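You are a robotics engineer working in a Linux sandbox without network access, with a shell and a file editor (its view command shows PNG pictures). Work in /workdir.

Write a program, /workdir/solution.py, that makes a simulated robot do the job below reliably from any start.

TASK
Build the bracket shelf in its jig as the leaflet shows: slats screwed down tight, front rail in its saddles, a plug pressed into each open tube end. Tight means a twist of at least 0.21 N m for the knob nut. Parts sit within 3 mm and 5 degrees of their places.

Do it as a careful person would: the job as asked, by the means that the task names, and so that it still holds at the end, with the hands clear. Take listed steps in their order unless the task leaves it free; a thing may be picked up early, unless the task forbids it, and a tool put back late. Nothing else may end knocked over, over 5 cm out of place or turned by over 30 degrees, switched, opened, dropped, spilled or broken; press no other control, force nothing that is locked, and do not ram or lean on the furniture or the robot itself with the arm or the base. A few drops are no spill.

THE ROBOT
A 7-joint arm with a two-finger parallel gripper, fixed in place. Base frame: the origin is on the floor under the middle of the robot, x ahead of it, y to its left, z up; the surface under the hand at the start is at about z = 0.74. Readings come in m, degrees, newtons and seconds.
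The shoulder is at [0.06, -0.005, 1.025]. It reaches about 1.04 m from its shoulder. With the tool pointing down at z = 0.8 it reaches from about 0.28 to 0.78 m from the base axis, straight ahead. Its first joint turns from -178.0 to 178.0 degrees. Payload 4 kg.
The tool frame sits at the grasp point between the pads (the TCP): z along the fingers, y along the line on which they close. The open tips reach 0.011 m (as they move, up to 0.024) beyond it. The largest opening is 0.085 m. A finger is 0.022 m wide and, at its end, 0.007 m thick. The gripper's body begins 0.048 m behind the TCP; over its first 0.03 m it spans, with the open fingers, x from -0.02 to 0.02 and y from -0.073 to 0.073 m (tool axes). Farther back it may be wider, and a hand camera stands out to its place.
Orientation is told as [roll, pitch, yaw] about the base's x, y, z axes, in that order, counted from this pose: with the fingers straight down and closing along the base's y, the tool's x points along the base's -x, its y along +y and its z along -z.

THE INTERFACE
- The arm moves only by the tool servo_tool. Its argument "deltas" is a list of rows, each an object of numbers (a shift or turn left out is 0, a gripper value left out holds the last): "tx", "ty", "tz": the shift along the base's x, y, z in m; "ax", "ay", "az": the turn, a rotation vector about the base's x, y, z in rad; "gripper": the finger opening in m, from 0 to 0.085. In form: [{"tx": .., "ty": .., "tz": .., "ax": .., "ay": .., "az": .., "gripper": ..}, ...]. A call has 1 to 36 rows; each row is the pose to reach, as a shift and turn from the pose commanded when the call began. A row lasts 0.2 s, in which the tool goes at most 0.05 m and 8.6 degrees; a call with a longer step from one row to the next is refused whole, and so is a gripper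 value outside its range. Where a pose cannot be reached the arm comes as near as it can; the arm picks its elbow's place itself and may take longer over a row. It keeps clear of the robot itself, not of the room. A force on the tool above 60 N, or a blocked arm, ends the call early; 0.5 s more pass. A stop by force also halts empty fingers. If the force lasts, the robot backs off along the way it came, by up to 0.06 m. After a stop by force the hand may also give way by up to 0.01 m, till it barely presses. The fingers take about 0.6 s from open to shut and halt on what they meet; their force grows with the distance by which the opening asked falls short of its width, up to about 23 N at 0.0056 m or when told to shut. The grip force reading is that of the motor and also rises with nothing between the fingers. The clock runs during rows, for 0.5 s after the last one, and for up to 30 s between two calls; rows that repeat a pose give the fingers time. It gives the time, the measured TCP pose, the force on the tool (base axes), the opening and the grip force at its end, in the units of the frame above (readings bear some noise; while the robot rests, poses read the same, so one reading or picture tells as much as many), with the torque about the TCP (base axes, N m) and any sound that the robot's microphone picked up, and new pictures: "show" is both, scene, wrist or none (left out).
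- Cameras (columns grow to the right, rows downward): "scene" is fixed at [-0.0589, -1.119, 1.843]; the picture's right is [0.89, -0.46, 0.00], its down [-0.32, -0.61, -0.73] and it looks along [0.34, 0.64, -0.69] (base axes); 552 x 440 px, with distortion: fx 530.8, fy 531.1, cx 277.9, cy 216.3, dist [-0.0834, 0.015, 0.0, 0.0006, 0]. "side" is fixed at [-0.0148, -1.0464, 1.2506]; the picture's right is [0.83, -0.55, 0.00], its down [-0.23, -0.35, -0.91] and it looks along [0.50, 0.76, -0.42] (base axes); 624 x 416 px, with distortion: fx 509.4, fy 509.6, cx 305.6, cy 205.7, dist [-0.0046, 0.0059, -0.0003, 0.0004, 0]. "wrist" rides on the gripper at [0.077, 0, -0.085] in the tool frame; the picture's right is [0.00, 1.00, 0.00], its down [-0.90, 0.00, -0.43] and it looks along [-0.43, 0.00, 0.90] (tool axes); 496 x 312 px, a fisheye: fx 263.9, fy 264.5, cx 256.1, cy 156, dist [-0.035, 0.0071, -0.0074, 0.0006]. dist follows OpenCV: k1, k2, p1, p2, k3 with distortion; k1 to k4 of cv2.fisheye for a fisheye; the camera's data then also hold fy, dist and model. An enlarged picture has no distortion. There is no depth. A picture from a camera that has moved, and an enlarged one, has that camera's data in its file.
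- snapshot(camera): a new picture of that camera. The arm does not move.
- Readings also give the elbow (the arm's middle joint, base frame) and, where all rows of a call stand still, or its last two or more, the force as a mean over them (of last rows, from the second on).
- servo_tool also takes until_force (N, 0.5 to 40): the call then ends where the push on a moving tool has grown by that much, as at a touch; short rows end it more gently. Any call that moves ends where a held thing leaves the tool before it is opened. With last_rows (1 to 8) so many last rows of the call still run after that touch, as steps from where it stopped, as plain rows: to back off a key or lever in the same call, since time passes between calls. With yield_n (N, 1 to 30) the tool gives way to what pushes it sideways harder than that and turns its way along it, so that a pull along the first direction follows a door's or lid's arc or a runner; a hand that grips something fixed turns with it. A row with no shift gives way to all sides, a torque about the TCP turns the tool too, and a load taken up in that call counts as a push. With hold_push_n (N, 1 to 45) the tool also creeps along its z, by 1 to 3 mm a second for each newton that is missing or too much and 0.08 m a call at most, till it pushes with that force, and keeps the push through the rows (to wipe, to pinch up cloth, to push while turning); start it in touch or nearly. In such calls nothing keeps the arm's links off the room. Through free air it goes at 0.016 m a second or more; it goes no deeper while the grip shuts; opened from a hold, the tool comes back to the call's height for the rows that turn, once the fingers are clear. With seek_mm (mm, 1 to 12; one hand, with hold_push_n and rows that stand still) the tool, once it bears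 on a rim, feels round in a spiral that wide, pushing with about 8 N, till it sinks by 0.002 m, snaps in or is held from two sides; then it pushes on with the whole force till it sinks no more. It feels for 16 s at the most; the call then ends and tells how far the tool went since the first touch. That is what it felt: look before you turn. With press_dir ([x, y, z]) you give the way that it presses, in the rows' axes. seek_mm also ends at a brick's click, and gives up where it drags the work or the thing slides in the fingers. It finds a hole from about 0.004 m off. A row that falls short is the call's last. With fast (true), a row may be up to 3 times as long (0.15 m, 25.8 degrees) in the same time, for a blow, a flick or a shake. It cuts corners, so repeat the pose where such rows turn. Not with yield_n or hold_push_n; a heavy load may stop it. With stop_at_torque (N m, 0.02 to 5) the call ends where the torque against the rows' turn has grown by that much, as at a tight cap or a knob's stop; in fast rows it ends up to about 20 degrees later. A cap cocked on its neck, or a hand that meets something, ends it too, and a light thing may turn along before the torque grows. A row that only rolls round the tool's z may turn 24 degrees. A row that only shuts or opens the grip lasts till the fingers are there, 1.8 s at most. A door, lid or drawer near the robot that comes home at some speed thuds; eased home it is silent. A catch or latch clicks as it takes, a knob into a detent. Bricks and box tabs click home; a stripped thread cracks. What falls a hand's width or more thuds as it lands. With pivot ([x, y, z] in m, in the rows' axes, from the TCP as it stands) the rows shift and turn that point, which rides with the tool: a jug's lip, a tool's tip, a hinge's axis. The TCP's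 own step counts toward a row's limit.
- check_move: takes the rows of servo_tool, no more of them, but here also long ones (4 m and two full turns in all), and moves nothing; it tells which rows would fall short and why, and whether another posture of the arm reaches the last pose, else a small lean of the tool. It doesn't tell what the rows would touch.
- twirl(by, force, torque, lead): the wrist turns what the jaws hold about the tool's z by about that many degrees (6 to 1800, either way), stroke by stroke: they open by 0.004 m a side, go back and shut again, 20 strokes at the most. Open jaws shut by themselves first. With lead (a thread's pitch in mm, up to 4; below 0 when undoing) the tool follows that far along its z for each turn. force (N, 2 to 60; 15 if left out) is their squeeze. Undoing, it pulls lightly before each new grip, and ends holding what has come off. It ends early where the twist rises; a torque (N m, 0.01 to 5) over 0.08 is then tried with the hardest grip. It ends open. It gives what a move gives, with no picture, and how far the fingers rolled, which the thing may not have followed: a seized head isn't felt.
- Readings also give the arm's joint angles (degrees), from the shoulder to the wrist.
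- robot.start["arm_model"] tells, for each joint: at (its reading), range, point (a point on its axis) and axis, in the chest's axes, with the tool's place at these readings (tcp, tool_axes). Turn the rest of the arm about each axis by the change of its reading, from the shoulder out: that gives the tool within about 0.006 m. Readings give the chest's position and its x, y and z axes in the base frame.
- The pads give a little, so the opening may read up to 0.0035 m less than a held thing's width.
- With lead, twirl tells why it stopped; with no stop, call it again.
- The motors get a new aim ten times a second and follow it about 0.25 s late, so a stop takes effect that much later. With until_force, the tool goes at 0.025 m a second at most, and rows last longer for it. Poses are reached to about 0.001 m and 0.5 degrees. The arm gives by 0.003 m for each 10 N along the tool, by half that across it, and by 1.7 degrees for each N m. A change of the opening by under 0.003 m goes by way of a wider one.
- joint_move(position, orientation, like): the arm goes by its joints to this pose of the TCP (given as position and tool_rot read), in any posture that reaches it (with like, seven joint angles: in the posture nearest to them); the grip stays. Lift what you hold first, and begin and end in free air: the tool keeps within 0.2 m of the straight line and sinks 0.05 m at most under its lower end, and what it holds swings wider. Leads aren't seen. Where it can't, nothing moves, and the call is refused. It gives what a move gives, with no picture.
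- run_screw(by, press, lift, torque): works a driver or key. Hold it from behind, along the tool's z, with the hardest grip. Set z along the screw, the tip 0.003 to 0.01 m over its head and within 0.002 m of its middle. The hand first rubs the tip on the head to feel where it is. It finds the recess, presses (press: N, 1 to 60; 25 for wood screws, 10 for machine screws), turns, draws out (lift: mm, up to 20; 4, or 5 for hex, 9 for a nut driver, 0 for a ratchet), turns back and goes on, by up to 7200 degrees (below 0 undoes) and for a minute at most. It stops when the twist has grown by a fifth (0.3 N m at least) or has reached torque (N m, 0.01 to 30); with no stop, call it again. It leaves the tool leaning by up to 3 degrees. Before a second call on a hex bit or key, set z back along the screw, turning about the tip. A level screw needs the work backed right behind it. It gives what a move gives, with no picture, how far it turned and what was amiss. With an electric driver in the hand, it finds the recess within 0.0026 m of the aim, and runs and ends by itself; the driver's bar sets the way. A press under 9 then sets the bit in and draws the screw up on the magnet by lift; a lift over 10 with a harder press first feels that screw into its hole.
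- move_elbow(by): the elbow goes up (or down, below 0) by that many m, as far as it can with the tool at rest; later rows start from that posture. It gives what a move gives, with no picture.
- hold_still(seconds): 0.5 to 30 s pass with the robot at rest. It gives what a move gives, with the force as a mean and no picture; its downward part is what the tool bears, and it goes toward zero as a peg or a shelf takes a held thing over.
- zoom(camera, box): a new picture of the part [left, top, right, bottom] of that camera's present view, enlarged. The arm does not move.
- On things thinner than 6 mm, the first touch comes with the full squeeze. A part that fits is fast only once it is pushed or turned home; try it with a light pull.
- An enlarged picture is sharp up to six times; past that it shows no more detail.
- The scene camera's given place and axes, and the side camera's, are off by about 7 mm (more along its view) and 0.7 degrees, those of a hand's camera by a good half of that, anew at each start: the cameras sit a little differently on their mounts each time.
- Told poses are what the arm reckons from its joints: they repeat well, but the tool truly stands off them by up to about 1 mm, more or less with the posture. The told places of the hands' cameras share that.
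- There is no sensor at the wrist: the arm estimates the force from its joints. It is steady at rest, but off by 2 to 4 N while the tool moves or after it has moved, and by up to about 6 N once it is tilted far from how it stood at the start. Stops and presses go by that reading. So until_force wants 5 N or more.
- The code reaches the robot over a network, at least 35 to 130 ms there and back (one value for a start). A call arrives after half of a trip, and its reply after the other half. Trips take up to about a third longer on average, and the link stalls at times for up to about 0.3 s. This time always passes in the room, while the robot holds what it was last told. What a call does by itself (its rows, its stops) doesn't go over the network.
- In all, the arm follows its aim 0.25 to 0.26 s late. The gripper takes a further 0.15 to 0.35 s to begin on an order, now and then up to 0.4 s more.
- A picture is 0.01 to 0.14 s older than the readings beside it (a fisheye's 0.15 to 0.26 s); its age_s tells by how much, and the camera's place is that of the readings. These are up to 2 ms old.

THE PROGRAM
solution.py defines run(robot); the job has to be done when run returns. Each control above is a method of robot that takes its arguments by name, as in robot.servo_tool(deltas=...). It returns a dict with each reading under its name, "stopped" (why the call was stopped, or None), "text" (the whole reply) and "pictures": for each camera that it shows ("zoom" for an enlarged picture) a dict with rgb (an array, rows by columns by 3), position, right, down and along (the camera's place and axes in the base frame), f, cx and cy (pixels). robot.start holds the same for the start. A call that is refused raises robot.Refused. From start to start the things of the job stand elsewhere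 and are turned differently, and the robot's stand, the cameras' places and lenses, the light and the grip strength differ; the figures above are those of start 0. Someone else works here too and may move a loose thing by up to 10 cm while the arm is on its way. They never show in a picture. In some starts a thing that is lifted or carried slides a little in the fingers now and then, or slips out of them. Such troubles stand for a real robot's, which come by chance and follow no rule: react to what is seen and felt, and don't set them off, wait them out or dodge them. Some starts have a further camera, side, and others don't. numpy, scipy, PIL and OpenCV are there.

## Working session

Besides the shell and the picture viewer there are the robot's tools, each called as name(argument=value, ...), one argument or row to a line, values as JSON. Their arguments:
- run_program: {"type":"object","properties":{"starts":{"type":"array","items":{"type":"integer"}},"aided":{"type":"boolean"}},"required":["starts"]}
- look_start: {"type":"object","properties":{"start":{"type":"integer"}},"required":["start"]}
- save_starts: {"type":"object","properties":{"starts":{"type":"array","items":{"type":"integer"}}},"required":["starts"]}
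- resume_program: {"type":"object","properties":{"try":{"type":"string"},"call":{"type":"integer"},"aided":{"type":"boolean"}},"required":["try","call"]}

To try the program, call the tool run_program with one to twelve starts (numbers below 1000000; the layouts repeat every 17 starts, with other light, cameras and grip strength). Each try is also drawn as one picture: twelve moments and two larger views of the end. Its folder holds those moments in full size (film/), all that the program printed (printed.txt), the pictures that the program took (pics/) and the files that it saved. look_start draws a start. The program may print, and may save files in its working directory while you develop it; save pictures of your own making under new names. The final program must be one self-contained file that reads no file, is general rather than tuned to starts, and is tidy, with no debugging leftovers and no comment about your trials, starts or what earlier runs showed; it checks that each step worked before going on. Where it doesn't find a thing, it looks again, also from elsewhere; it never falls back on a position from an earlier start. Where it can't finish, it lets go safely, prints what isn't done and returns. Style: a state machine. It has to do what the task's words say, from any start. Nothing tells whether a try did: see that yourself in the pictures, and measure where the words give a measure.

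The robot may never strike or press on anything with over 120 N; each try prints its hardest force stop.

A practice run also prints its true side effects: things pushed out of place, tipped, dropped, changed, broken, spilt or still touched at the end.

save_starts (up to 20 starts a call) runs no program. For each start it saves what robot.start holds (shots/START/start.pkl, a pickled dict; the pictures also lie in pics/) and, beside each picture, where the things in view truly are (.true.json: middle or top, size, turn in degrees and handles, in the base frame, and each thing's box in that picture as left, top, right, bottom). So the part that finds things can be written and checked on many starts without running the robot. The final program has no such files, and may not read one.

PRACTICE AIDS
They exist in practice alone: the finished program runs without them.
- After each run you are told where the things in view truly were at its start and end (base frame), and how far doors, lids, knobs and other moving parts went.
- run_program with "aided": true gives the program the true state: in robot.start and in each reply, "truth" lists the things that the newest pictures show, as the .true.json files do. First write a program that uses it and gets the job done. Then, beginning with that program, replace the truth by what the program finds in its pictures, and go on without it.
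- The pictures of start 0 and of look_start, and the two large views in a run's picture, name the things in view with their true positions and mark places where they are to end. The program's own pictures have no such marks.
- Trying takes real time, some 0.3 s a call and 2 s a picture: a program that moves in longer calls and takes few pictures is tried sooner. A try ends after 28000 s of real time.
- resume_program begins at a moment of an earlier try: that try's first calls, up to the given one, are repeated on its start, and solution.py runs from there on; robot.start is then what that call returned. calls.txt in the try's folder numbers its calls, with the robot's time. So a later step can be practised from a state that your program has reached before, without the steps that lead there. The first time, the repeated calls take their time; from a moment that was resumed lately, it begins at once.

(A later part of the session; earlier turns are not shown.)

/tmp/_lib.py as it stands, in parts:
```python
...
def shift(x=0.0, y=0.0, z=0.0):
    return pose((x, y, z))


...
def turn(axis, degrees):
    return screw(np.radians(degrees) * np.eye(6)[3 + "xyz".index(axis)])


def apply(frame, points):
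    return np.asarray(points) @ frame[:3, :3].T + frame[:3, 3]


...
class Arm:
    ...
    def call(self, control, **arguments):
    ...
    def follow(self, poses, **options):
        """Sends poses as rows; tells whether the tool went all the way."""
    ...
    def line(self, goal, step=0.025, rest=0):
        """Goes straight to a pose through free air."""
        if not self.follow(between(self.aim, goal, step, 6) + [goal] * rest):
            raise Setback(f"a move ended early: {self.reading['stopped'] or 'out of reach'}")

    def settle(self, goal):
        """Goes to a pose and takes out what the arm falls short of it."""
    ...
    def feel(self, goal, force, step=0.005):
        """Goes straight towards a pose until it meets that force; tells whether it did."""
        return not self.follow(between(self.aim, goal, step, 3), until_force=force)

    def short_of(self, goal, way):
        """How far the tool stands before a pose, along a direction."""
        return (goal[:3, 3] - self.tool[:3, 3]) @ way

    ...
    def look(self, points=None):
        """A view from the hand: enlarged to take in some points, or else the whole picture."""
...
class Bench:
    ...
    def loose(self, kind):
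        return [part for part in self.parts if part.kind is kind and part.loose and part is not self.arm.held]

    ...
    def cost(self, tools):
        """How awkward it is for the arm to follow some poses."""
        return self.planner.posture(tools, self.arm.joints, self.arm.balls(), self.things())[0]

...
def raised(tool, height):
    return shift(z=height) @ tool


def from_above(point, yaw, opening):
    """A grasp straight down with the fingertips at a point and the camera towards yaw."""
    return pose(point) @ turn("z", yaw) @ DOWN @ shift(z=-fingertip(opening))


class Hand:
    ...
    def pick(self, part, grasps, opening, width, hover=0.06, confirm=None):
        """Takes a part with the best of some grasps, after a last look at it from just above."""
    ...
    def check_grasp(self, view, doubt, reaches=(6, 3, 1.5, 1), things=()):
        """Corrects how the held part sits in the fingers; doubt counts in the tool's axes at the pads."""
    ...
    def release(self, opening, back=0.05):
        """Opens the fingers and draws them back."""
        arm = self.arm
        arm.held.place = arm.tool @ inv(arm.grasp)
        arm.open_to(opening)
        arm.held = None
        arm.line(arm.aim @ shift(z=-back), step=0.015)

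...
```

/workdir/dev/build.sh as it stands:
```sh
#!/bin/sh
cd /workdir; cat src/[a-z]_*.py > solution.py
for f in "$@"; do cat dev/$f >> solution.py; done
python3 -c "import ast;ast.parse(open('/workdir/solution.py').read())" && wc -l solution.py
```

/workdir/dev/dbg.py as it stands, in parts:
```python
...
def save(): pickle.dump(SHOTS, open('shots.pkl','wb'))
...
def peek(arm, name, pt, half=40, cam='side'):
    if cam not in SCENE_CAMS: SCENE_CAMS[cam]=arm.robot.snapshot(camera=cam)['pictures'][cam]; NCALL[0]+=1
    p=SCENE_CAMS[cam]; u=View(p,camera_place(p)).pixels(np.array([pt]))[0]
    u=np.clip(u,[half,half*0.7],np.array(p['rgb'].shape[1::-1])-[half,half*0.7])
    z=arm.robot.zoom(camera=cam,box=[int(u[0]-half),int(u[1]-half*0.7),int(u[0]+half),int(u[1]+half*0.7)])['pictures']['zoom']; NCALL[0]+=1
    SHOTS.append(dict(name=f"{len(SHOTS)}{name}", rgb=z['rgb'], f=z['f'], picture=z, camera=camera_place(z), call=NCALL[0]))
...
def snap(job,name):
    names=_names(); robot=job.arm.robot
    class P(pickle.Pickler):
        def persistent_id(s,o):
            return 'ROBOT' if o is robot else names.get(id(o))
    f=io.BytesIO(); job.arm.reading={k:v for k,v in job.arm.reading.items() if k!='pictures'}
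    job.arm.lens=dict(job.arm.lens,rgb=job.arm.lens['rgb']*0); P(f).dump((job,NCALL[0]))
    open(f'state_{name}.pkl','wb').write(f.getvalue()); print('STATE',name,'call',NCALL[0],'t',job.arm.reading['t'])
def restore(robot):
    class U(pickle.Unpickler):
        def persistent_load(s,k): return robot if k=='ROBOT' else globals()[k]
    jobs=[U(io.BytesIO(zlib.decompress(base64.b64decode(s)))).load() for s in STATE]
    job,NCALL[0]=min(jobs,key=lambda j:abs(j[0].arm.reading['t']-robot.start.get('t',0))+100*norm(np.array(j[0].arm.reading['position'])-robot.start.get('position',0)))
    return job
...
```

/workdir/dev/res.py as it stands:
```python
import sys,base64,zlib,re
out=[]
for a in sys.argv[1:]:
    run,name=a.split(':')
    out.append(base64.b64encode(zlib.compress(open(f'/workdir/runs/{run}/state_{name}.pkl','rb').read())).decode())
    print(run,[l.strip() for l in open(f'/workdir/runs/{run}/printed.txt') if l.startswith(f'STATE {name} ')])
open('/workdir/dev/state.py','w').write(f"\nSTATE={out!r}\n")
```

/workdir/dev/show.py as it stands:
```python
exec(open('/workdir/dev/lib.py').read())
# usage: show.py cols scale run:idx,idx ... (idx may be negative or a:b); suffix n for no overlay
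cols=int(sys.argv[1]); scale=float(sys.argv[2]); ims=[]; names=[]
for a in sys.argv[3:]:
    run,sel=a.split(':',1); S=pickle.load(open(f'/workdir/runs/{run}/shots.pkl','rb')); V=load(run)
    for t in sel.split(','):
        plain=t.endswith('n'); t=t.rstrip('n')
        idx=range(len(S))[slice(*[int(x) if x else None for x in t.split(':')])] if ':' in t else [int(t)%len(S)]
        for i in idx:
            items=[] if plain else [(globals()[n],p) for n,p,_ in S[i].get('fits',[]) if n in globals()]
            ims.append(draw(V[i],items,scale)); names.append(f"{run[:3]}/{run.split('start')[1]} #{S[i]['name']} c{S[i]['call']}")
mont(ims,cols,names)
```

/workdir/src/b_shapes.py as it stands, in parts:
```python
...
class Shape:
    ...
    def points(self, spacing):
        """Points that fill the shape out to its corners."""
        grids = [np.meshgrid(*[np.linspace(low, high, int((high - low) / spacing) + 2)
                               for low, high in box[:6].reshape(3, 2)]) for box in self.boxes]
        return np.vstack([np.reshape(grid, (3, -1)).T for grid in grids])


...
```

resume_program(
  try="018_start0",
  call=218,
)

```text
start 0: the program ran to its end; ended at 318 s after 41 calls; force stops 0; side effects: none; picture: runs/026_start0/film.png
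truly, at the start (base frame, m): shelf bracket middle [0.448, -0.417, 0.752], turned 170.0 degrees; shelf bracket middle [0.38, -0.51, 0.752], turned 159.0 degrees; pine slat middle [0.396, 0.097, 0.747], turned -2.0 degrees; pine slat middle [0.446, 0.203, 0.747], turned -5.0 degrees; front rail middle [0.446, 0.283, 0.752], turned -1.0 degrees; knob nut middle [0.258, -0.121, 0.75], turned 43.0 degrees; knob nut middle [0.489, -0.468, 0.75], turned -84.0 degrees; knob nut middle [0.354, -0.455, 0.75], turned -56.0 degrees; knob nut middle [0.39, -0.541, 0.75], turned -108.0 degrees; tube plug middle [0.338, 0.426, 0.758], turned -90.0 degrees; tube plug middle [0.338, 0.37, 0.758], turned -90.0 degrees; tube plug middle [0.398, 0.426, 0.758], turned -90.0 degrees; tube plug middle [0.398, 0.37, 0.758], turned -90.0 degrees; tube plug middle [0.458, 0.426, 0.758], turned -90.0 degrees; tube plug middle [0.458, 0.37, 0.758], turned -90.0 degrees
truly, at the end (base frame, m): shelf bracket middle [0.405, 0.008, 0.866], turned -90.0 degrees; shelf bracket middle [0.405, -0.212, 0.866], turned -90.0 degrees; pine slat middle [0.464, -0.103, 0.959], turned -90.0 degrees; pine slat middle [0.446, 0.203, 0.747], turned -5.0 degrees; front rail middle [0.446, 0.283, 0.752], turned -1.0 degrees; knob nut middle [0.258, -0.121, 0.75], turned 43.0 degrees; knob nut middle [0.489, -0.468, 0.75], turned -84.0 degrees; knob nut middle [0.354, -0.455, 0.75], turned -56.0 degrees; knob nut middle [0.39, -0.541, 0.75], turned -108.0 degrees; tube plug middle [0.517, -0.212, 0.951], turned -180.0 degrees; tube plug middle [0.517, 0.008, 0.951], turned -180.0 degrees; tube plug middle [0.398, 0.426, 0.758], turned -90.0 degrees; tube plug middle [0.398, 0.37, 0.758], turned -90.0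 degrees; tube plug middle [0.458, 0.426, 0.758], turned -90.0 degrees; tube plug middle [0.458, 0.37, 0.758], turned -90.0 degrees
3.2] F=[0.2 -0.2 0.1] w=64.8 
  [222] joint   t=279.0 p=[428.5 95.1 846.7] F=[-0.4 1.9 1.0] w=64.8 
  [223] servo 1  t=279.8 p=[428.9 95.5 846.9] F=[-0.2 1.6 0.9] w=64.8 
  fit SLAT [-0.93 -0.64  0.56  0.    0.   -0.  ] 0.98
  [225] servo 2  t=280.9 p=[427.8 95.2 802.1] F=[0.2 1.8 1.0] w=64.8 
  [226] servo 7 {'until_force': 10} t=282.8 p=[428.2 95.6 767.0] F=[-0.4 3.0 -0.1] w=64.8 
  [227] servo 2  t=283.8 p=[428.4 95.7 767.3] F=[-0.3 2.9 -0.5] w=64.8 
  [228] servo 2  t=284.7 p=[427.9 94.6 767.3] F=[-0.3 2.6 0.0] w=64.8 
  [229] servo 2  t=285.7 p=[428.4 95.7 767.4] F=[-0.3 2.7 -1.1] w=64.8 
  [230] servo 1  t=287.4 p=[428.3 95.5 767.3] F=[-0.8 3.0 -0.4] w=54.7 
  [231] servo 5  t=288.9 p=[427.7 95.2 817.4] F=[0.0 1.2 -1.2] w=54.7 
  [232] joint   t=292.6 p=[565.4 221.8 1039.0] F=[-0.5 -1.1 -1.4] w=54.7 
  [233] joint   t=295.2 p=[677.2 27.5 1118.0] F=[-0.2 0.6 1.0] w=54.7 
  [234] joint   t=297.8 p=[503.9 -135.0 1028.4] F=[1.8 2.5 0.5] w=54.7 
  [235] servo 1  t=298.5 p=[504.2 -134.7 1028.6] F=[1.3 2.4 0.5] w=54.7 
  fit SLAT [ 0.38 -0.19 -0.4   0.04  0.3  -0.02] 0.98
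  [237] servo 1  t=299.4 p=[504.2 -134.7 1028.6] F=[1.5 2.6 0.6] w=54.7 
  fit SLAT [-0.17 -0.   -0.16  0.02  0.24 -0.02] 0.84
  [239] servo 6  t=301.2 p=[463.7 -134.5 1010.0] F=[0.2 3.1 0.3] w=54.7 
  [240] servo 2  t=302.2 p=[464.8 -134.3 1009.2] F=[0.1 2.8 0.6] w=54.7 
  [241] servo 2  t=303.2 p=[463.7 -134.2 1009.0] F=[0.8 3.1 -0.6] w=54.7 
  [242] servo 1  t=303.9 p=[463.9 -134.2 1009.2] F=[0.6 3.0 -0.5] w=54.7 
[ -0.43   0.12 -30.87  -0.09   0.08  -0.02]
  [246] servo 7 {'until_force': 8} t=306.4 p=[464.3 -134.4 979.1] F=[0.0 2.1 0.1] w=54.7 stopped in row 7: the force on the tool changed by as much as was asked; the commanded pose now lies on the row's line, as far along as the tool got
short 0.0007722712808555521
  [247] servo 1  t=307.1 p=[464.3 -134.4 979.1] F=[0.0 1.9 0.6] w=54.7 
  [250] servo 1  t=308.4 p=[464.3 -134.4 979.1] F=[0.1 1.6 0.4] w=65.6 
  [251] servo 4  t=309.8 p=[464.1 -134.7 1029.2] F=[1.2 2.0 -0.1] w=65.6 
  [252] joint   t=311.5 p=[452.2 -159.5 1068.9] F=[-0.6 2.3 1.3] w=65.6 
  [253] joint   t=313.0 p=[463.8 -179.3 1006.3] F=[-0.3 2.7 0.1] w=65.6 
  [254] servo 1  t=313.7 p=[463.8 -179.4 1006.6] F=[-0.8 2.7 0.2] w=65.6 
  [256] joint   t=315.4 p=[477.8 -68.2 1061.8] F=[-0.6 2.7 0.2] w=65.6 
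  [257] joint   t=317.0 p=[463.9 40.6 1006.9] F=[-0.9 2.7 0.9] w=65.6 
  [258] servo 1  t=317.7 p=[464.0 40.4 1006.5] F=[-1.2 3.1 1.0] w=65.6 
STATE slat call 259 t 317.7
```

```bash
cd /workdir; python3 dev/show.py 5 0.9 026_start0:0:10
```

```text
(no output)
```

View /workdir/pics/m.png

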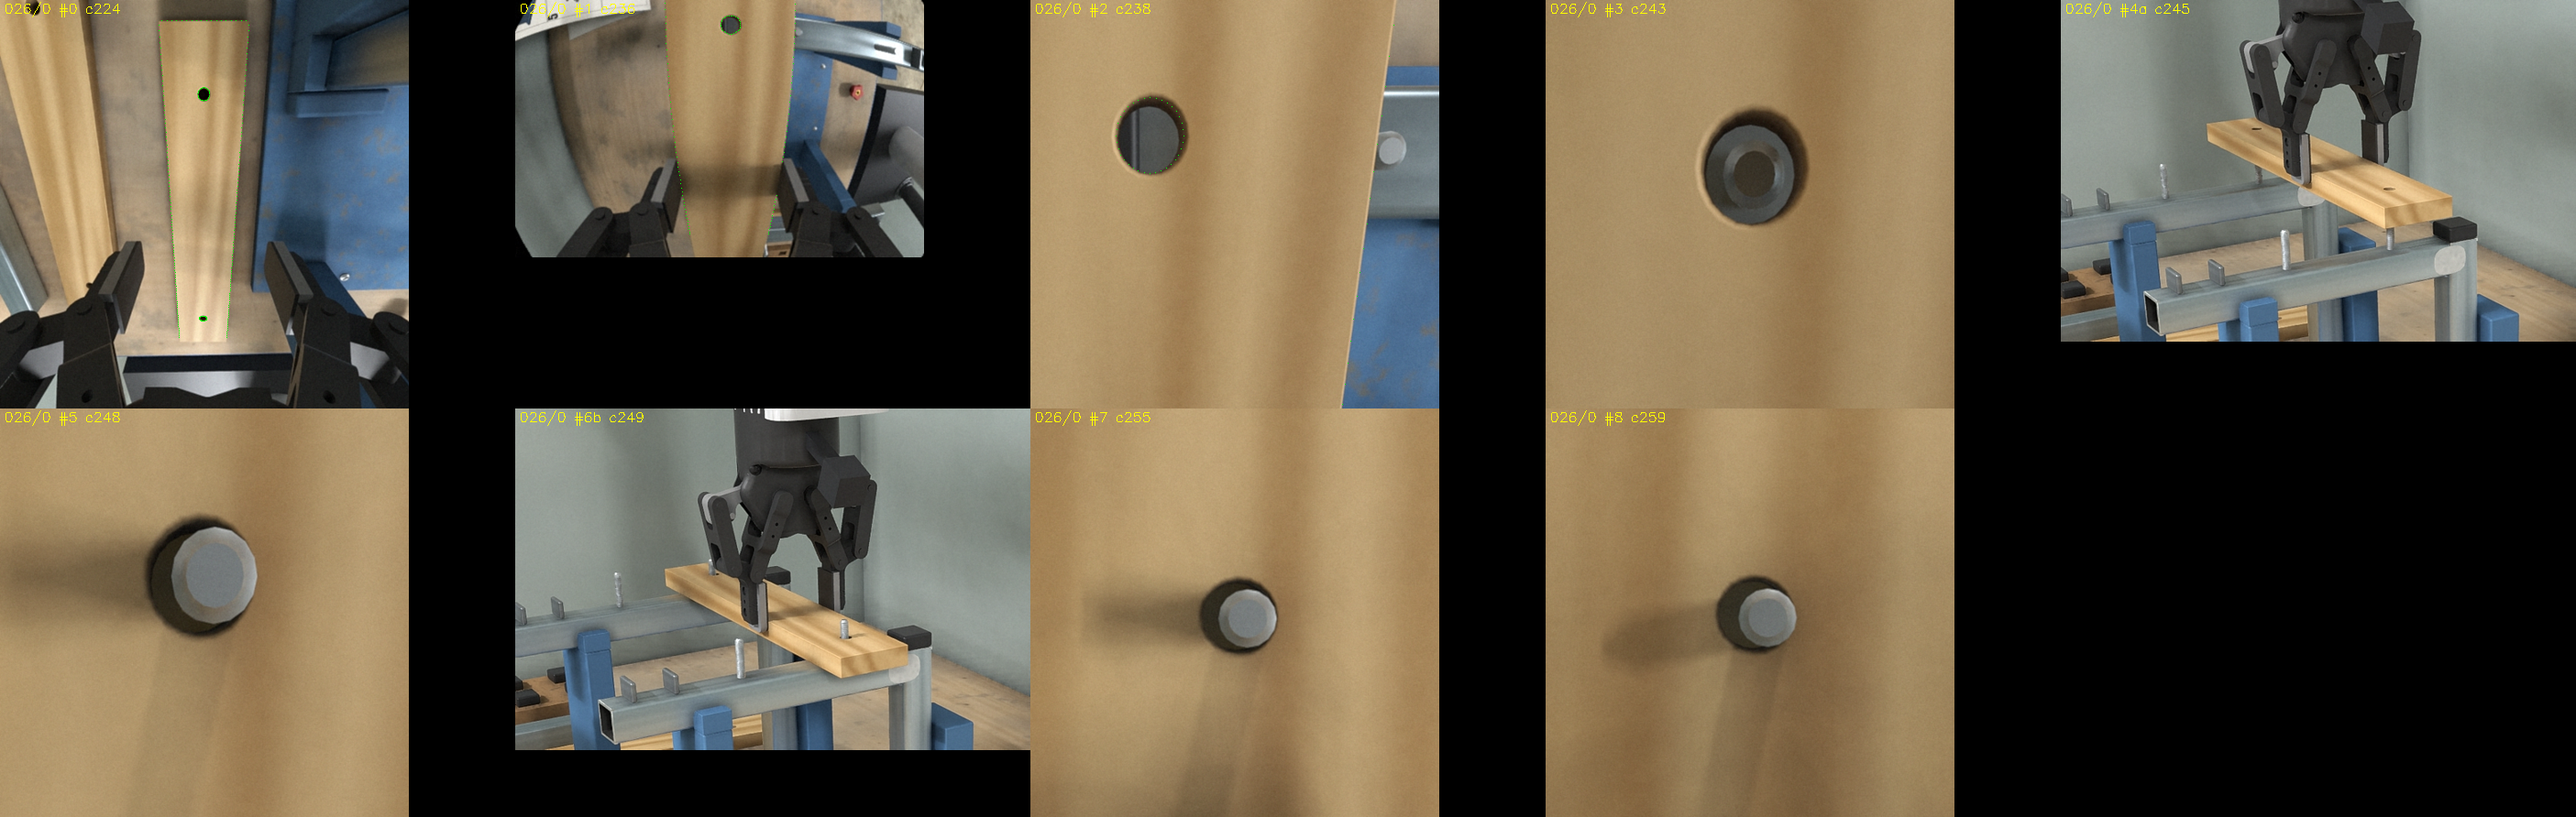

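```bash
cd /workdir; python3 dev/res.py 026_start0:slat; cat > dev/x4.py <<'EOF'

def run(robot):
    job=restore(robot); arm,bench,hand=job.arm,job.bench,job.hand; arm.heard=''
    J=bench.jig.place
    try:
        knob=min(bench.loose(KNOBS),key=lambda p:norm(p.middle-J[:3,3]-[0,-0.3,0]))
        hand.pick(knob,[(turn("z",a)@from_above((0.0015,0,0.009),y,0.029),0) for a in range(0,360,72) for y in (90,-90)],0.045,0.029,hover=0.06)
        seats=[job.built['right'].place@shift(STUDS_X[0],0,0.215)@turn('z',a) for a in range(0,360,30)]
        seat=min(seats,key=lambda s:bench.cost([raised(s@arm.grasp,0.04),s@arm.grasp]))
        g=seat@arm.grasp
        bench.go([g@shift(-0.025,0,-0.03),g])
        v=arm.look(np.vstack([apply(seat,[[0,0,0],[0,0,0.013]]),apply(arm.aim@inv(arm.grasp),KNOB.points(1)*1.4)])); hand.check_grasp(v,(2,1,1,1,2,10),(3,2,1,0.7))
        g=seat@arm.grasp
        arm.line(raised(g,0.02)); arm.settle(raised(g,0.016))
        arm.look(apply(seat,KNOB.points(1)*1.5)); peek(arm,'a',g[:3,3],30)
        arm.feel(g,6,step=0.003); print('short',arm.short_of(g,(0,0,-1))); peek(arm,'b',g[:3,3],30)
        arm.follow([arm.aim]*6,hold_push_n=8,seek_mm=3); arm.aim=arm.tool; print('short',arm.short_of(g,(0,0,-1))); peek(arm,'c',g[:3,3],30)
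        snap(job,'onstud')
        for i in range(4):
            r=arm.call('twirl',by=1800,lead=1.0,torque=0.3); print(r['text']); print('short',arm.short_of(g,(0,0,-1))); peek(arm,'d',g[:3,3],30)
            if r['stopped']: break
        print([k for k in r])
    finally:
        save()
EOF
dev/build.sh dbg.py state.py x4.py
```

```text
026_start0 ['STATE slat call 259 t 317.7']
1213 solution.py
```

resume_program(
  try="026_start0",
  call=259,
)

```text
start 0: the program ran to its end; ended at 550 s after 34 calls; force stops 0; side effects: none; picture: runs/027_start0/film.png
truly, at the start (base frame, m): shelf bracket middle [0.448, -0.417, 0.752], turned 170.0 degrees; shelf bracket middle [0.38, -0.51, 0.752], turned 159.0 degrees; pine slat middle [0.396, 0.097, 0.747], turned -2.0 degrees; pine slat middle [0.446, 0.203, 0.747], turned -5.0 degrees; front rail middle [0.446, 0.283, 0.752], turned -1.0 degrees; knob nut middle [0.258, -0.121, 0.75], turned 43.0 degrees; knob nut middle [0.489, -0.468, 0.75], turned -84.0 degrees; knob nut middle [0.354, -0.455, 0.75], turned -56.0 degrees; knob nut middle [0.39, -0.541, 0.75], turned -108.0 degrees; tube plug middle [0.338, 0.426, 0.758], turned -90.0 degrees; tube plug middle [0.338, 0.37, 0.758], turned -90.0 degrees; tube plug middle [0.398, 0.426, 0.758], turned -90.0 degrees; tube plug middle [0.398, 0.37, 0.758], turned -90.0 degrees; tube plug middle [0.458, 0.426, 0.758], turned -90.0 degrees; tube plug middle [0.458, 0.37, 0.758], turned -90.0 degrees
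truly, at the end (base frame, m): shelf bracket middle [0.405, 0.008, 0.866], turned -90.0 degrees; shelf bracket middle [0.405, -0.212, 0.866], turned -90.0 degrees; pine slat middle [0.462, -0.102, 0.959], turned -89.0 degrees; pine slat middle [0.446, 0.203, 0.747], turned -5.0 degrees; front rail middle [0.446, 0.283, 0.752], turned -1.0 degrees; knob nut middle [0.258, -0.121, 0.75], turned 43.0 degrees; knob nut middle [0.463, -0.212, 0.977], turned -110.0 degrees; knob nut middle [0.354, -0.455, 0.75], turned -56.0 degrees; knob nut middle [0.39, -0.541, 0.75], turned -108.0 degrees; tube plug middle [0.518, -0.212, 0.951], turned -179.0 degrees; tube plug middle [0.517, 0.008, 0.951], turned -180.0 degrees; tube plug middle [0.398, 0.426, 0.758], turned -90.0 degrees; tube plug middle [0.398, 0.37, 0.758], turned -90.0 degrees; tube plug middle [0.458, 0.426, 0.758], turned -90.0 degrees; tube plug middle [0.458, 0.37, 0.758], turned -90.0 degrees; shelf leaflet middle [0.758, -0.455, 0.873], turned -82.0 degrees
0 p=[464.0 -212.0 1003.7] F=[-0.2 1.7 1.9] w=28.5 stopped in row 6: the force on the tool changed by as much as was asked; the commanded pose now lies on the row's line, as far along as the tool got
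short 0.006347319216026048
  [286] servo 6 {'hold_push_n': 8 'seek_mm': 3} t=363.2 p=[464.8 -211.4 1003.0] F=[-0.8 1.0 10.3] w=28.5 the tool went since the first touch: [0.0007, 0.0005, -0.0008]
short 0.005647319216025903
STATE onstud call 287 t 363.2
  [288] twirl  {'by': 1800 'lead': 1.0 'torque': 0.3} t=422.6 p=[463.7 -211.3 1002.6] F=[0.0 1.2 1.0] w=42.9 
t: 422.6
position: [0.4637, -0.2113, 1.0026]
tool_rot: [0.4, 0.6, -13.7]
ft_force: [0.0, 1.2, 1.0]
mean force: [-0.36, 1.24, 1.01]
ft_torque: [-0.33, 0.11, -0.05]
gripper_width: 0.0429
grip_force: 0.1
joint angles: [-0.7, 25.6, 41.2, 87.3, -17.3, 74.3, -149.7]
elbow: [0.2451, -0.0091, 1.4019]
chest position: [-0.0001, 0.0002, 1.0248]
chest axes: [[1.0, 0.0, 0.0], [0.0, 1.0, 0.0], [0.0, 0.0, 1.0]]
fingers rolled: 760.0
strokes: 5
short 0.005247319216025947
  [290] twirl  {'by': 1800 'lead': 1.0 'torque': 0.3} t=482.9 p=[463.1 -212.0 1000.8] F=[0.0 0.7 0.5] w=42.9 
t: 482.9
position: [0.4631, -0.212, 1.0008]
tool_rot: [1.0, 0.5, -53.9]
ft_force: [0.0, 0.7, 0.5]
mean force: [0.05, 0.29, 0.52]
ft_torque: [-0.23, 0.0, -0.06]
gripper_width: 0.0429
grip_force: 0.0
joint angles: [12.8, 33.9, 69.0, 88.7, -33.0, 80.1, -174.9]
elbow: [0.296, 0.0441, 1.3709]
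chest position: [-0.0001, 0.0002, 1.0248]
chest axes: [[1.0, 0.0, 0.0], [0.0, 1.0, 0.0], [0.0, 0.0, 1.0]]
fingers rolled: 760.0
strokes: 5
short 0.0034473192160259236
  [292] twirl  {'by': 1800 'lead': 1.0 'torque': 0.3} t=550.2 p=[462.6 -213.2 998.3] F=[-1.4 1.7 -0.3] w=43.5 stopped: the twist at the wrist rose to the torque asked for
t: 550.2
position: [0.4626, -0.2132, 0.9983]
tool_rot: [-0.2, -1.4, 34.3]
ft_force: [-1.4, 1.7, -0.3]
mean force: [-1.44, 2.09, -0.24]
ft_torque: [-0.33, -0.19, 0.06]
gripper_width: 0.0435
grip_force: 0.0
joint angles: [-0.7, 24.8, 41.9, 89.4, -18.5, 71.9, -100.2]
elbow: [0.2399, -0.009, 1.4049]
chest position: [-0.0001, 0.0002, 1.0248]
chest axes: [[1.0, 0.0, 0.0], [0.0, 1.0, 0.0], [0.0, 0.0, 1.0]]
fingers rolled: 677.0
strokes: 6
stopped: the twist at the wrist rose to the torque asked for
short 0.0009473192160259769
['stopped', 'text', 't', 'position', 'tool_rot', 'ft_force', 'mean force', 'ft_torque', 'gripper_width', 'grip_force', 'joint angles', 'elbow', 'chest position', 'chest axes', 'fingers rolled', 'strokes', 'pictures']
```

```bash
cd /workdir; head -26 runs/027_start0/printed.txt | cut -c1-200; python3 dev/show.py 5 0.9 027_start0:0:10
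```

```text
  [260] servo 1  t=319.3 p=[464.1 40.4 1006.6] F=[-0.3 3.0 0.9] w=45.6 
  [261] joint   t=321.1 p=[454.0 36.3 1114.5] F=[0.5 2.9 -1.0] w=45.6 
  [262] joint   t=324.9 p=[507.9 -489.3 1014.4] F=[0.5 3.1 0.7] w=45.6 
  [263] joint   t=326.4 p=[488.2 -467.0 831.1] F=[1.2 2.1 0.6] w=45.6 
  [264] servo 1  t=327.1 p=[488.4 -466.9 831.2] F=[0.0 1.2 0.1] w=45.6 
  fit KNOB [0.72 1.   0.2  0.   0.   0.41] 0.91
  [266] servo 1  t=328.2 p=[489.2 -466.8 806.9] F=[1.1 2.3 -0.6] w=45.6 
  [267] servo 7 {'until_force': 10} t=330.1 p=[489.2 -467.0 771.3] F=[0.2 2.6 2.2] w=45.6 
  [268] servo 2  t=331.1 p=[489.3 -467.0 772.0] F=[-0.1 3.0 1.8] w=45.6 
  [269] servo 2  t=332.1 p=[489.3 -467.0 772.0] F=[0.6 3.2 2.7] w=45.6 
  [270] servo 2  t=333.0 p=[489.4 -465.7 771.2] F=[0.2 3.1 2.7] w=45.6 
  [271] servo 1  t=334.2 p=[489.4 -465.7 771.0] F=[0.4 3.3 2.7] w=28.5 
  [272] servo 5  t=335.8 p=[488.9 -465.5 821.5] F=[-1.3 3.9 -0.4] w=28.5 
  [273] joint   t=337.9 p=[519.9 -335.9 1016.6] F=[-0.9 0.3 -1.5] w=28.5 
  [274] joint   t=339.4 p=[485.0 -199.2 1028.1] F=[0.7 0.4 1.1] w=28.5 
  [275] servo 1  t=340.2 p=[484.9 -199.1 1028.1] F=[0.5 0.4 1.3] w=28.5 
  fit KNOB [-0.11  2.16 -0.41 -0.02 -0.36  0.55] 0.85
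  [277] servo 2  t=341.3 p=[463.1 -211.3 1017.0] F=[0.2 0.3 -0.1] w=28.5 
  [278] servo 2  t=342.2 p=[462.9 -211.1 1012.9] F=[-0.1 1.4 -0.8] w=28.5 
  [279] servo 2  t=343.2 p=[463.1 -211.2 1013.3] F=[-0.1 1.6 -0.9] w=28.5 
  [280] servo 1  t=344.0 p=[463.0 -211.2 1013.2] F=[-0.5 1.6 -1.2] w=28.5 
  [284] servo 6 {'until_force': 6} t=346.0 p=[464.0 -212.0 1003.7] F=[-0.2 1.7 1.9] w=28.5 stopped in row 6: the force on the tool changed by as much as was asked; the commanded pose now lies on the r
short 0.006347319216026048
  [286] servo 6 {'hold_push_n': 8 'seek_mm': 3} t=363.2 p=[464.8 -211.4 1003.0] F=[-0.8 1.0 10.3] w=28.5 the tool went since the first touch: [0.0007, 0.0005, -0.0008]
short 0.005647319216025903
STATE onstud call 287 t 363.2
```

View /workdir/pics/m.png

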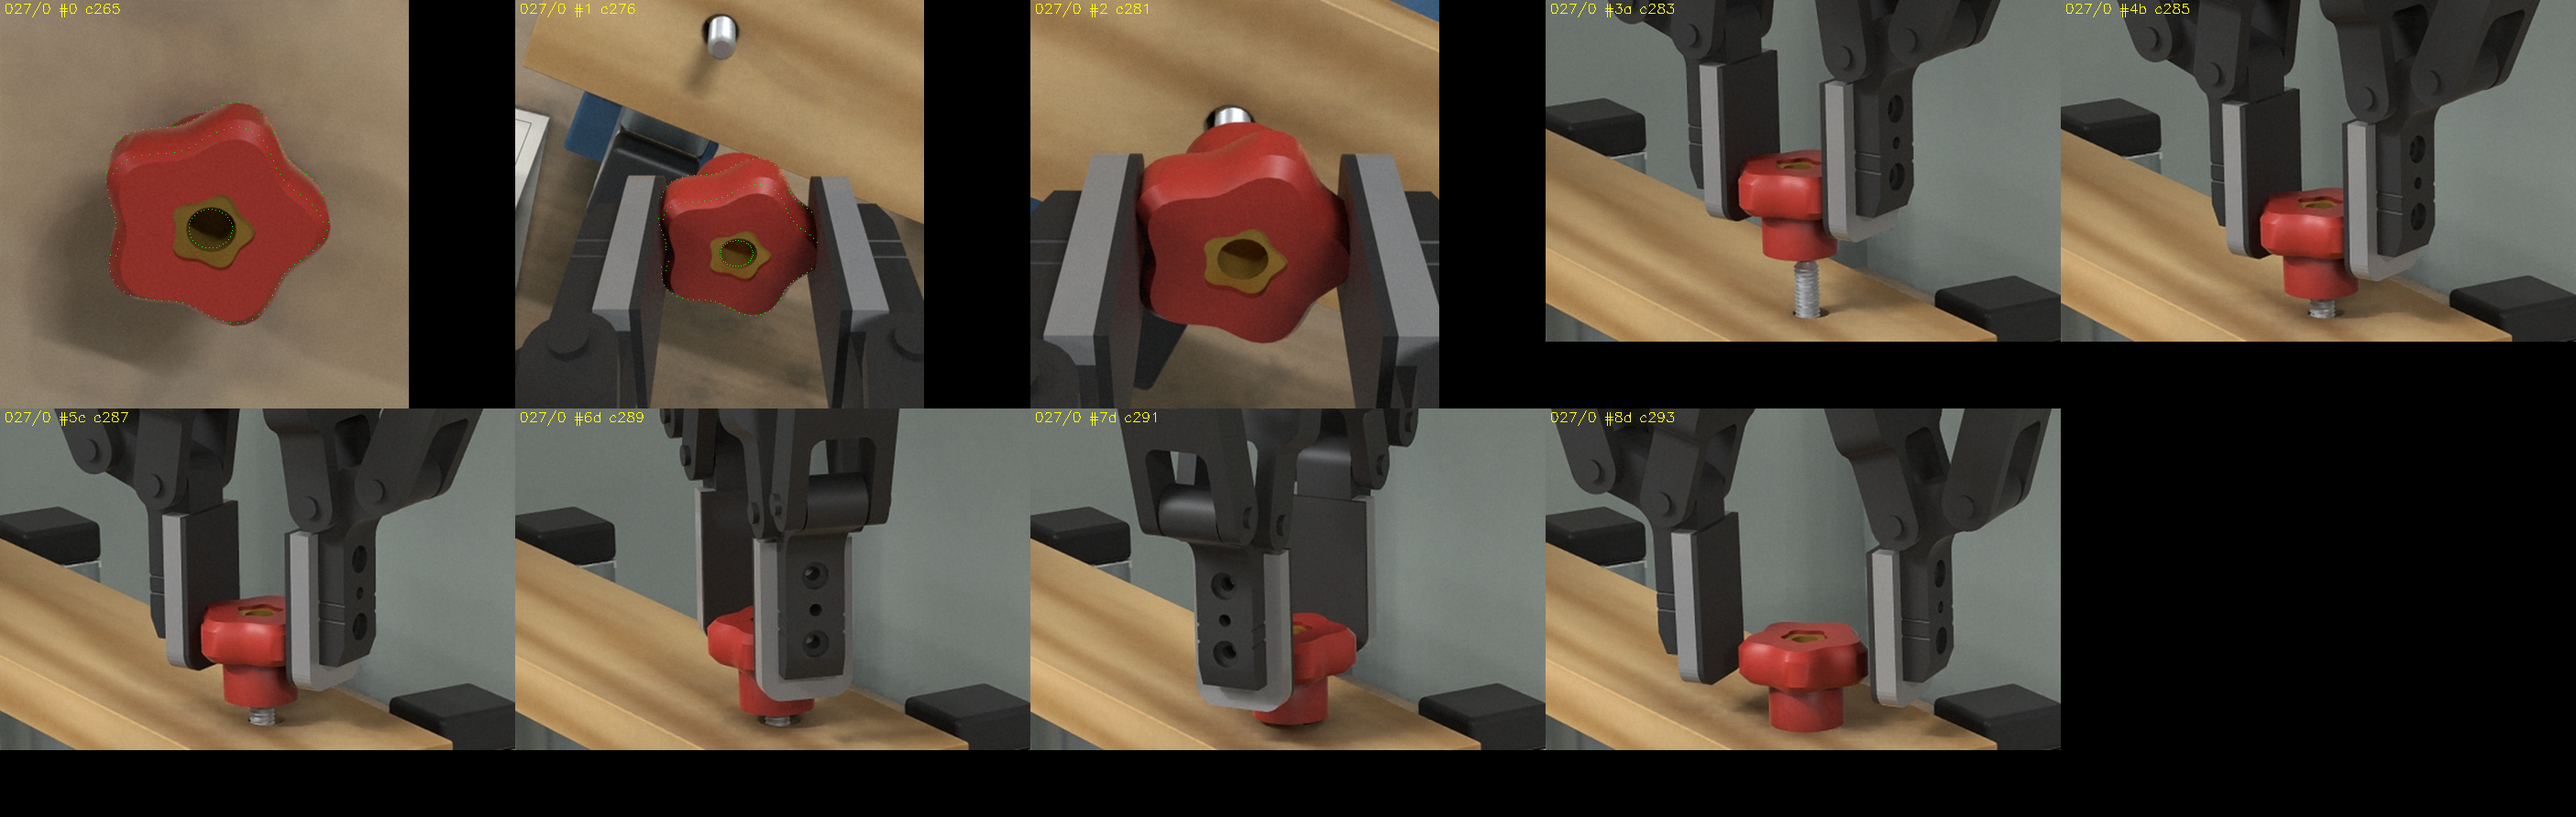

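```bash
cd /workdir; nproc; ls -l --time-style=full-iso dev/x4.py runs/027_start0/printed.txt runs/027_start0/film.png | cut -c24-; ls -l --time-style=full-iso runs/027_start0/pics | head -5 | cut -c24-; ls -lt --time-style=full-iso runs/027_start0/pics | head -12 | cut -c24-
cat > dev/x4.py <<'EOF'

def run(robot):
    job=restore(robot); arm,bench,hand=job.arm,job.bench,job.hand; arm.heard=''
    J=bench.jig.place
    try:
        rail=bench.loose(RAILS)[0]
        hand.pick(rail,[(turn("z",a)@from_above((x,0,0.008),0,0.025),100*x) for a in (0,180) for x in (0,)],0.042,0.025,hover=0.1)
        seats=[J@shift(SADDLE_X-0.001,0,0.212)@turn('z',a) for a in (90,-90)]
        seat=min(seats,key=lambda s:bench.cost([raised(s@arm.grasp,0.05),s@arm.grasp]))
        bench.go([raised(seat@arm.grasp,0.05),seat@arm.grasp])
        v=arm.look(); hand.check_grasp(v,(2,0.3,1,0.3,1,0.5),(3,2,1,0.7))
        g=seat@arm.grasp
        arm.settle(raised(g,0.018)); peek(arm,'a',apply(seat,[0,0,0.01]),110)
        arm.feel(raised(g,-0.003),8); print('short',arm.short_of(g,(0,0,-1))); peek(arm,'a',apply(seat,[0,0,0.01]),110)
        snap(job,'railin')
        for f in (15,25):
            arm.feel(raised(g,-0.015),f); print('short',arm.short_of(g,(0,0,-1)))
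        peek(arm,'a',apply(seat,[0,0,0.01]),110)
        home=arm.tool; arm.aim=home
        for d in (1,2,3,4,5,0):
            arm.follow([shift(y=d*MM)@home]*3); print(arm.reading['mean force'])
        for d in (2,4,6,0):
            arm.follow([shift(z=d*MM)@home]*3); print(arm.reading['mean force'])
        hand.release(0.042); rail.loose=False; snap(job,'rail')
    finally:
        save()
EOF
dev/build.sh dbg.py state.py x4.py
```

```text
2
t    1479 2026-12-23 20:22:46.186918518 +0000 dev/x4.py
t 1259087 1970-01-01 00:00:00.000000000 +0000 runs/027_start0/film.png
t    4046 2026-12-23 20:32:38.982943522 +0000 runs/027_start0/printed.txt

t    185 1970-01-01 00:00:00.000000000 +0000 299_zoom.json
t 328945 1970-01-01 00:00:00.000000000 +0000 299_zoom.png
t    197 1970-01-01 00:00:00.000000000 +0000 305_zoom.json
t 332979 1970-01-01 00:00:00.000000000 +0000 305_zoom.png

t    185 1970-01-01 00:00:00.000000000 +0000 299_zoom.json
t 328945 1970-01-01 00:00:00.000000000 +0000 299_zoom.png
t    197 1970-01-01 00:00:00.000000000 +0000 305_zoom.json
t 332979 1970-01-01 00:00:00.000000000 +0000 305_zoom.png
t    199 1970-01-01 00:00:00.000000000 +0000 317_zoom.json
t 348438 1970-01-01 00:00:00.000000000 +0000 317_zoom.png
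t    198 1970-01-01 00:00:00.000000000 +0000 322_zoom.json
t 343718 1970-01-01 00:00:00.000000000 +0000 322_zoom.png
t    279 1970-01-01 00:00:00.000000000 +0000 323_side.json
t 384487 1970-01-01 00:00:00.000000000 +0000 323_side.png
t    201 1970-01-01 00:00:00.000000000 +0000 324_zoom.json
1215 solution.py
```

resume_program(
  try="026_start0",
  call=259,
)

```text
start 0: the program ran to its end; ended at 365 s after 40 calls; force stops 0; side effects: none; picture: runs/028_start0/film.png
truly, at the start (base frame, m): shelf bracket middle [0.448, -0.417, 0.752], turned 170.0 degrees; shelf bracket middle [0.38, -0.51, 0.752], turned 159.0 degrees; pine slat middle [0.396, 0.097, 0.747], turned -2.0 degrees; pine slat middle [0.446, 0.203, 0.747], turned -5.0 degrees; front rail middle [0.446, 0.283, 0.752], turned -1.0 degrees; knob nut middle [0.258, -0.121, 0.75], turned 43.0 degrees; knob nut middle [0.489, -0.468, 0.75], turned -84.0 degrees; knob nut middle [0.354, -0.455, 0.75], turned -56.0 degrees; knob nut middle [0.39, -0.541, 0.75], turned -108.0 degrees; tube plug middle [0.338, 0.426, 0.758], turned -90.0 degrees; tube plug middle [0.338, 0.37, 0.758], turned -90.0 degrees; tube plug middle [0.398, 0.426, 0.758], turned -90.0 degrees; tube plug middle [0.398, 0.37, 0.758], turned -90.0 degrees; tube plug middle [0.458, 0.426, 0.758], turned -90.0 degrees; tube plug middle [0.458, 0.37, 0.758], turned -90.0 degrees
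truly, at the end (base frame, m): shelf bracket middle [0.406, 0.008, 0.866], turned -90.0 degrees; shelf bracket middle [0.406, -0.212, 0.866], turned -90.0 degrees; pine slat middle [0.465, -0.102, 0.959], turned -90.0 degrees; pine slat middle [0.446, 0.203, 0.747], turned -5.0 degrees; front rail middle [0.314, -0.104, 0.964], turned -90.0 degrees; knob nut middle [0.258, -0.121, 0.75], turned 43.0 degrees; knob nut middle [0.489, -0.468, 0.75], turned -84.0 degrees; knob nut middle [0.354, -0.455, 0.75], turned -56.0 degrees; knob nut middle [0.39, -0.541, 0.75], turned -108.0 degrees; tube plug middle [0.518, -0.212, 0.951], turned -180.0 degrees; tube plug middle [0.519, 0.008, 0.951], turned -180.0 degrees; tube plug middle [0.398, 0.426, 0.758], turned -90.0 degrees; tube plug middle [0.398, 0.37, 0.758], turned -90.0 degrees; tube plug middle [0.458, 0.426, 0.758], turned -90.0 degrees; tube plug middle [0.458, 0.37, 0.758], turned -90.0 degrees
.4 p=[444.4 282.9 769.2] F=[0.3 2.6 1.0] w=42.4 
  [270] servo 2  t=333.5 p=[443.6 283.1 769.3] F=[-0.5 3.1 1.1] w=42.4 
  [271] servo 2  t=334.4 p=[445.0 282.4 770.4] F=[0.9 2.3 0.9] w=42.4 
  [272] servo 1  t=335.6 p=[444.9 282.7 770.3] F=[0.6 3.1 1.5] w=24.8 
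  [273] servo 5  t=337.2 p=[445.1 283.1 820.4] F=[0.4 0.3 -4.3] w=24.8 
  [274] joint   t=339.8 p=[453.7 48.7 1059.9] F=[0.1 0.1 -2.4] w=24.8 
  [275] joint   t=341.8 p=[314.5 -102.7 1033.2] F=[-1.5 2.3 -4.2] w=24.8 
  [276] servo 1  t=342.6 p=[314.5 -102.7 1033.1] F=[-1.5 2.3 -3.9] w=24.8 
  fit RAIL [-0.03 -0.03  0.54 -0.   -1.01 -0.27] 0.9
  [278] servo 5  t=344.2 p=[314.2 -102.8 1002.0] F=[-1.4 1.5 -3.7] w=24.8 
  [279] servo 2  t=345.2 p=[314.2 -102.7 1001.8] F=[-2.5 1.3 -2.4] w=24.8 
  [280] servo 2  t=346.2 p=[314.2 -103.1 1002.8] F=[-1.5 2.0 -3.3] w=24.8 
  [283] servo 5 {'until_force': 8} t=347.9 p=[313.5 -103.0 982.4] F=[-4.3 0.3 0.3] w=25.3 
short -0.0016232998389360542
STATE railin call 284 t 347.9
  [285] servo 3 {'until_force': 15} t=349.1 p=[313.4 -102.8 981.9] F=[-1.9 1.9 -2.5] w=24.8 stopped in row 3: the force on the tool changed by as much as was asked; the commanded pose now lies on the row's line, as far along as the tool got
short -0.00212329983893611
  [286] servo 3 {'until_force': 25} t=350.3 p=[314.5 -102.9 976.5] F=[-7.5 1.8 16.9] w=24.8 
short -0.007523299838936071
  [288] servo 3  t=351.5 p=[314.5 -102.9 976.5] F=[-8.5 -0.4 15.8] w=24.8 
[-8.38, -0.14, 15.93]
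  [289] servo 3  t=352.7 p=[314.5 -102.8 976.5] F=[-8.3 -0.3 16.0] w=24.8 
[-8.36, -0.28, 15.94]
  [290] servo 3  t=353.8 p=[314.5 -102.7 976.4] F=[-7.3 -3.7 15.1] w=24.8 
[-7.55, -3.71, 15.16]
  [291] servo 3  t=355.0 p=[314.5 -102.5 976.4] F=[-8.7 -5.6 15.2] w=24.8 
[-8.81, -5.88, 15.19]
  [292] servo 3  t=356.2 p=[314.7 -101.0 976.2] F=[-7.2 -5.6 14.2] w=24.8 
[-7.35, -5.61, 14.17]
  [293] servo 3  t=357.3 p=[314.7 -101.2 976.1] F=[-7.2 6.3 15.2] w=24.8 
[-7.03, 6.03, 15.32]
  [294] servo 3  t=358.5 p=[314.7 -101.2 976.1] F=[-6.1 6.2 10.8] w=24.8 
[-6.14, 6.25, 10.75]
  [295] servo 3  t=359.6 p=[314.6 -101.6 976.2] F=[-4.9 4.9 5.9] w=24.8 
[-4.8, 4.86, 5.94]
  [296] servo 3  t=360.8 p=[314.6 -101.6 976.2] F=[-4.8 2.9 1.2] w=24.8 
[-4.75, 3.02, 1.11]
  [297] servo 3  t=362.0 p=[314.7 -101.7 976.2] F=[-7.3 3.8 13.4] w=24.8 
[-7.43, 3.91, 13.47]
  [298] servo 1  t=363.7 p=[314.7 -101.8 976.2] F=[0.2 1.1 0.1] w=41.6 
  [299] servo 4  t=365.0 p=[314.5 -101.8 1019.7] F=[0.0 1.0 0.4] w=41.6 
STATE rail call 299 t 365.0
```

```bash
cd /workdir; python3 dev/show.py 3 1.3 028_start0:0,1,2n,3n,4n
```

```text
(no output)
```

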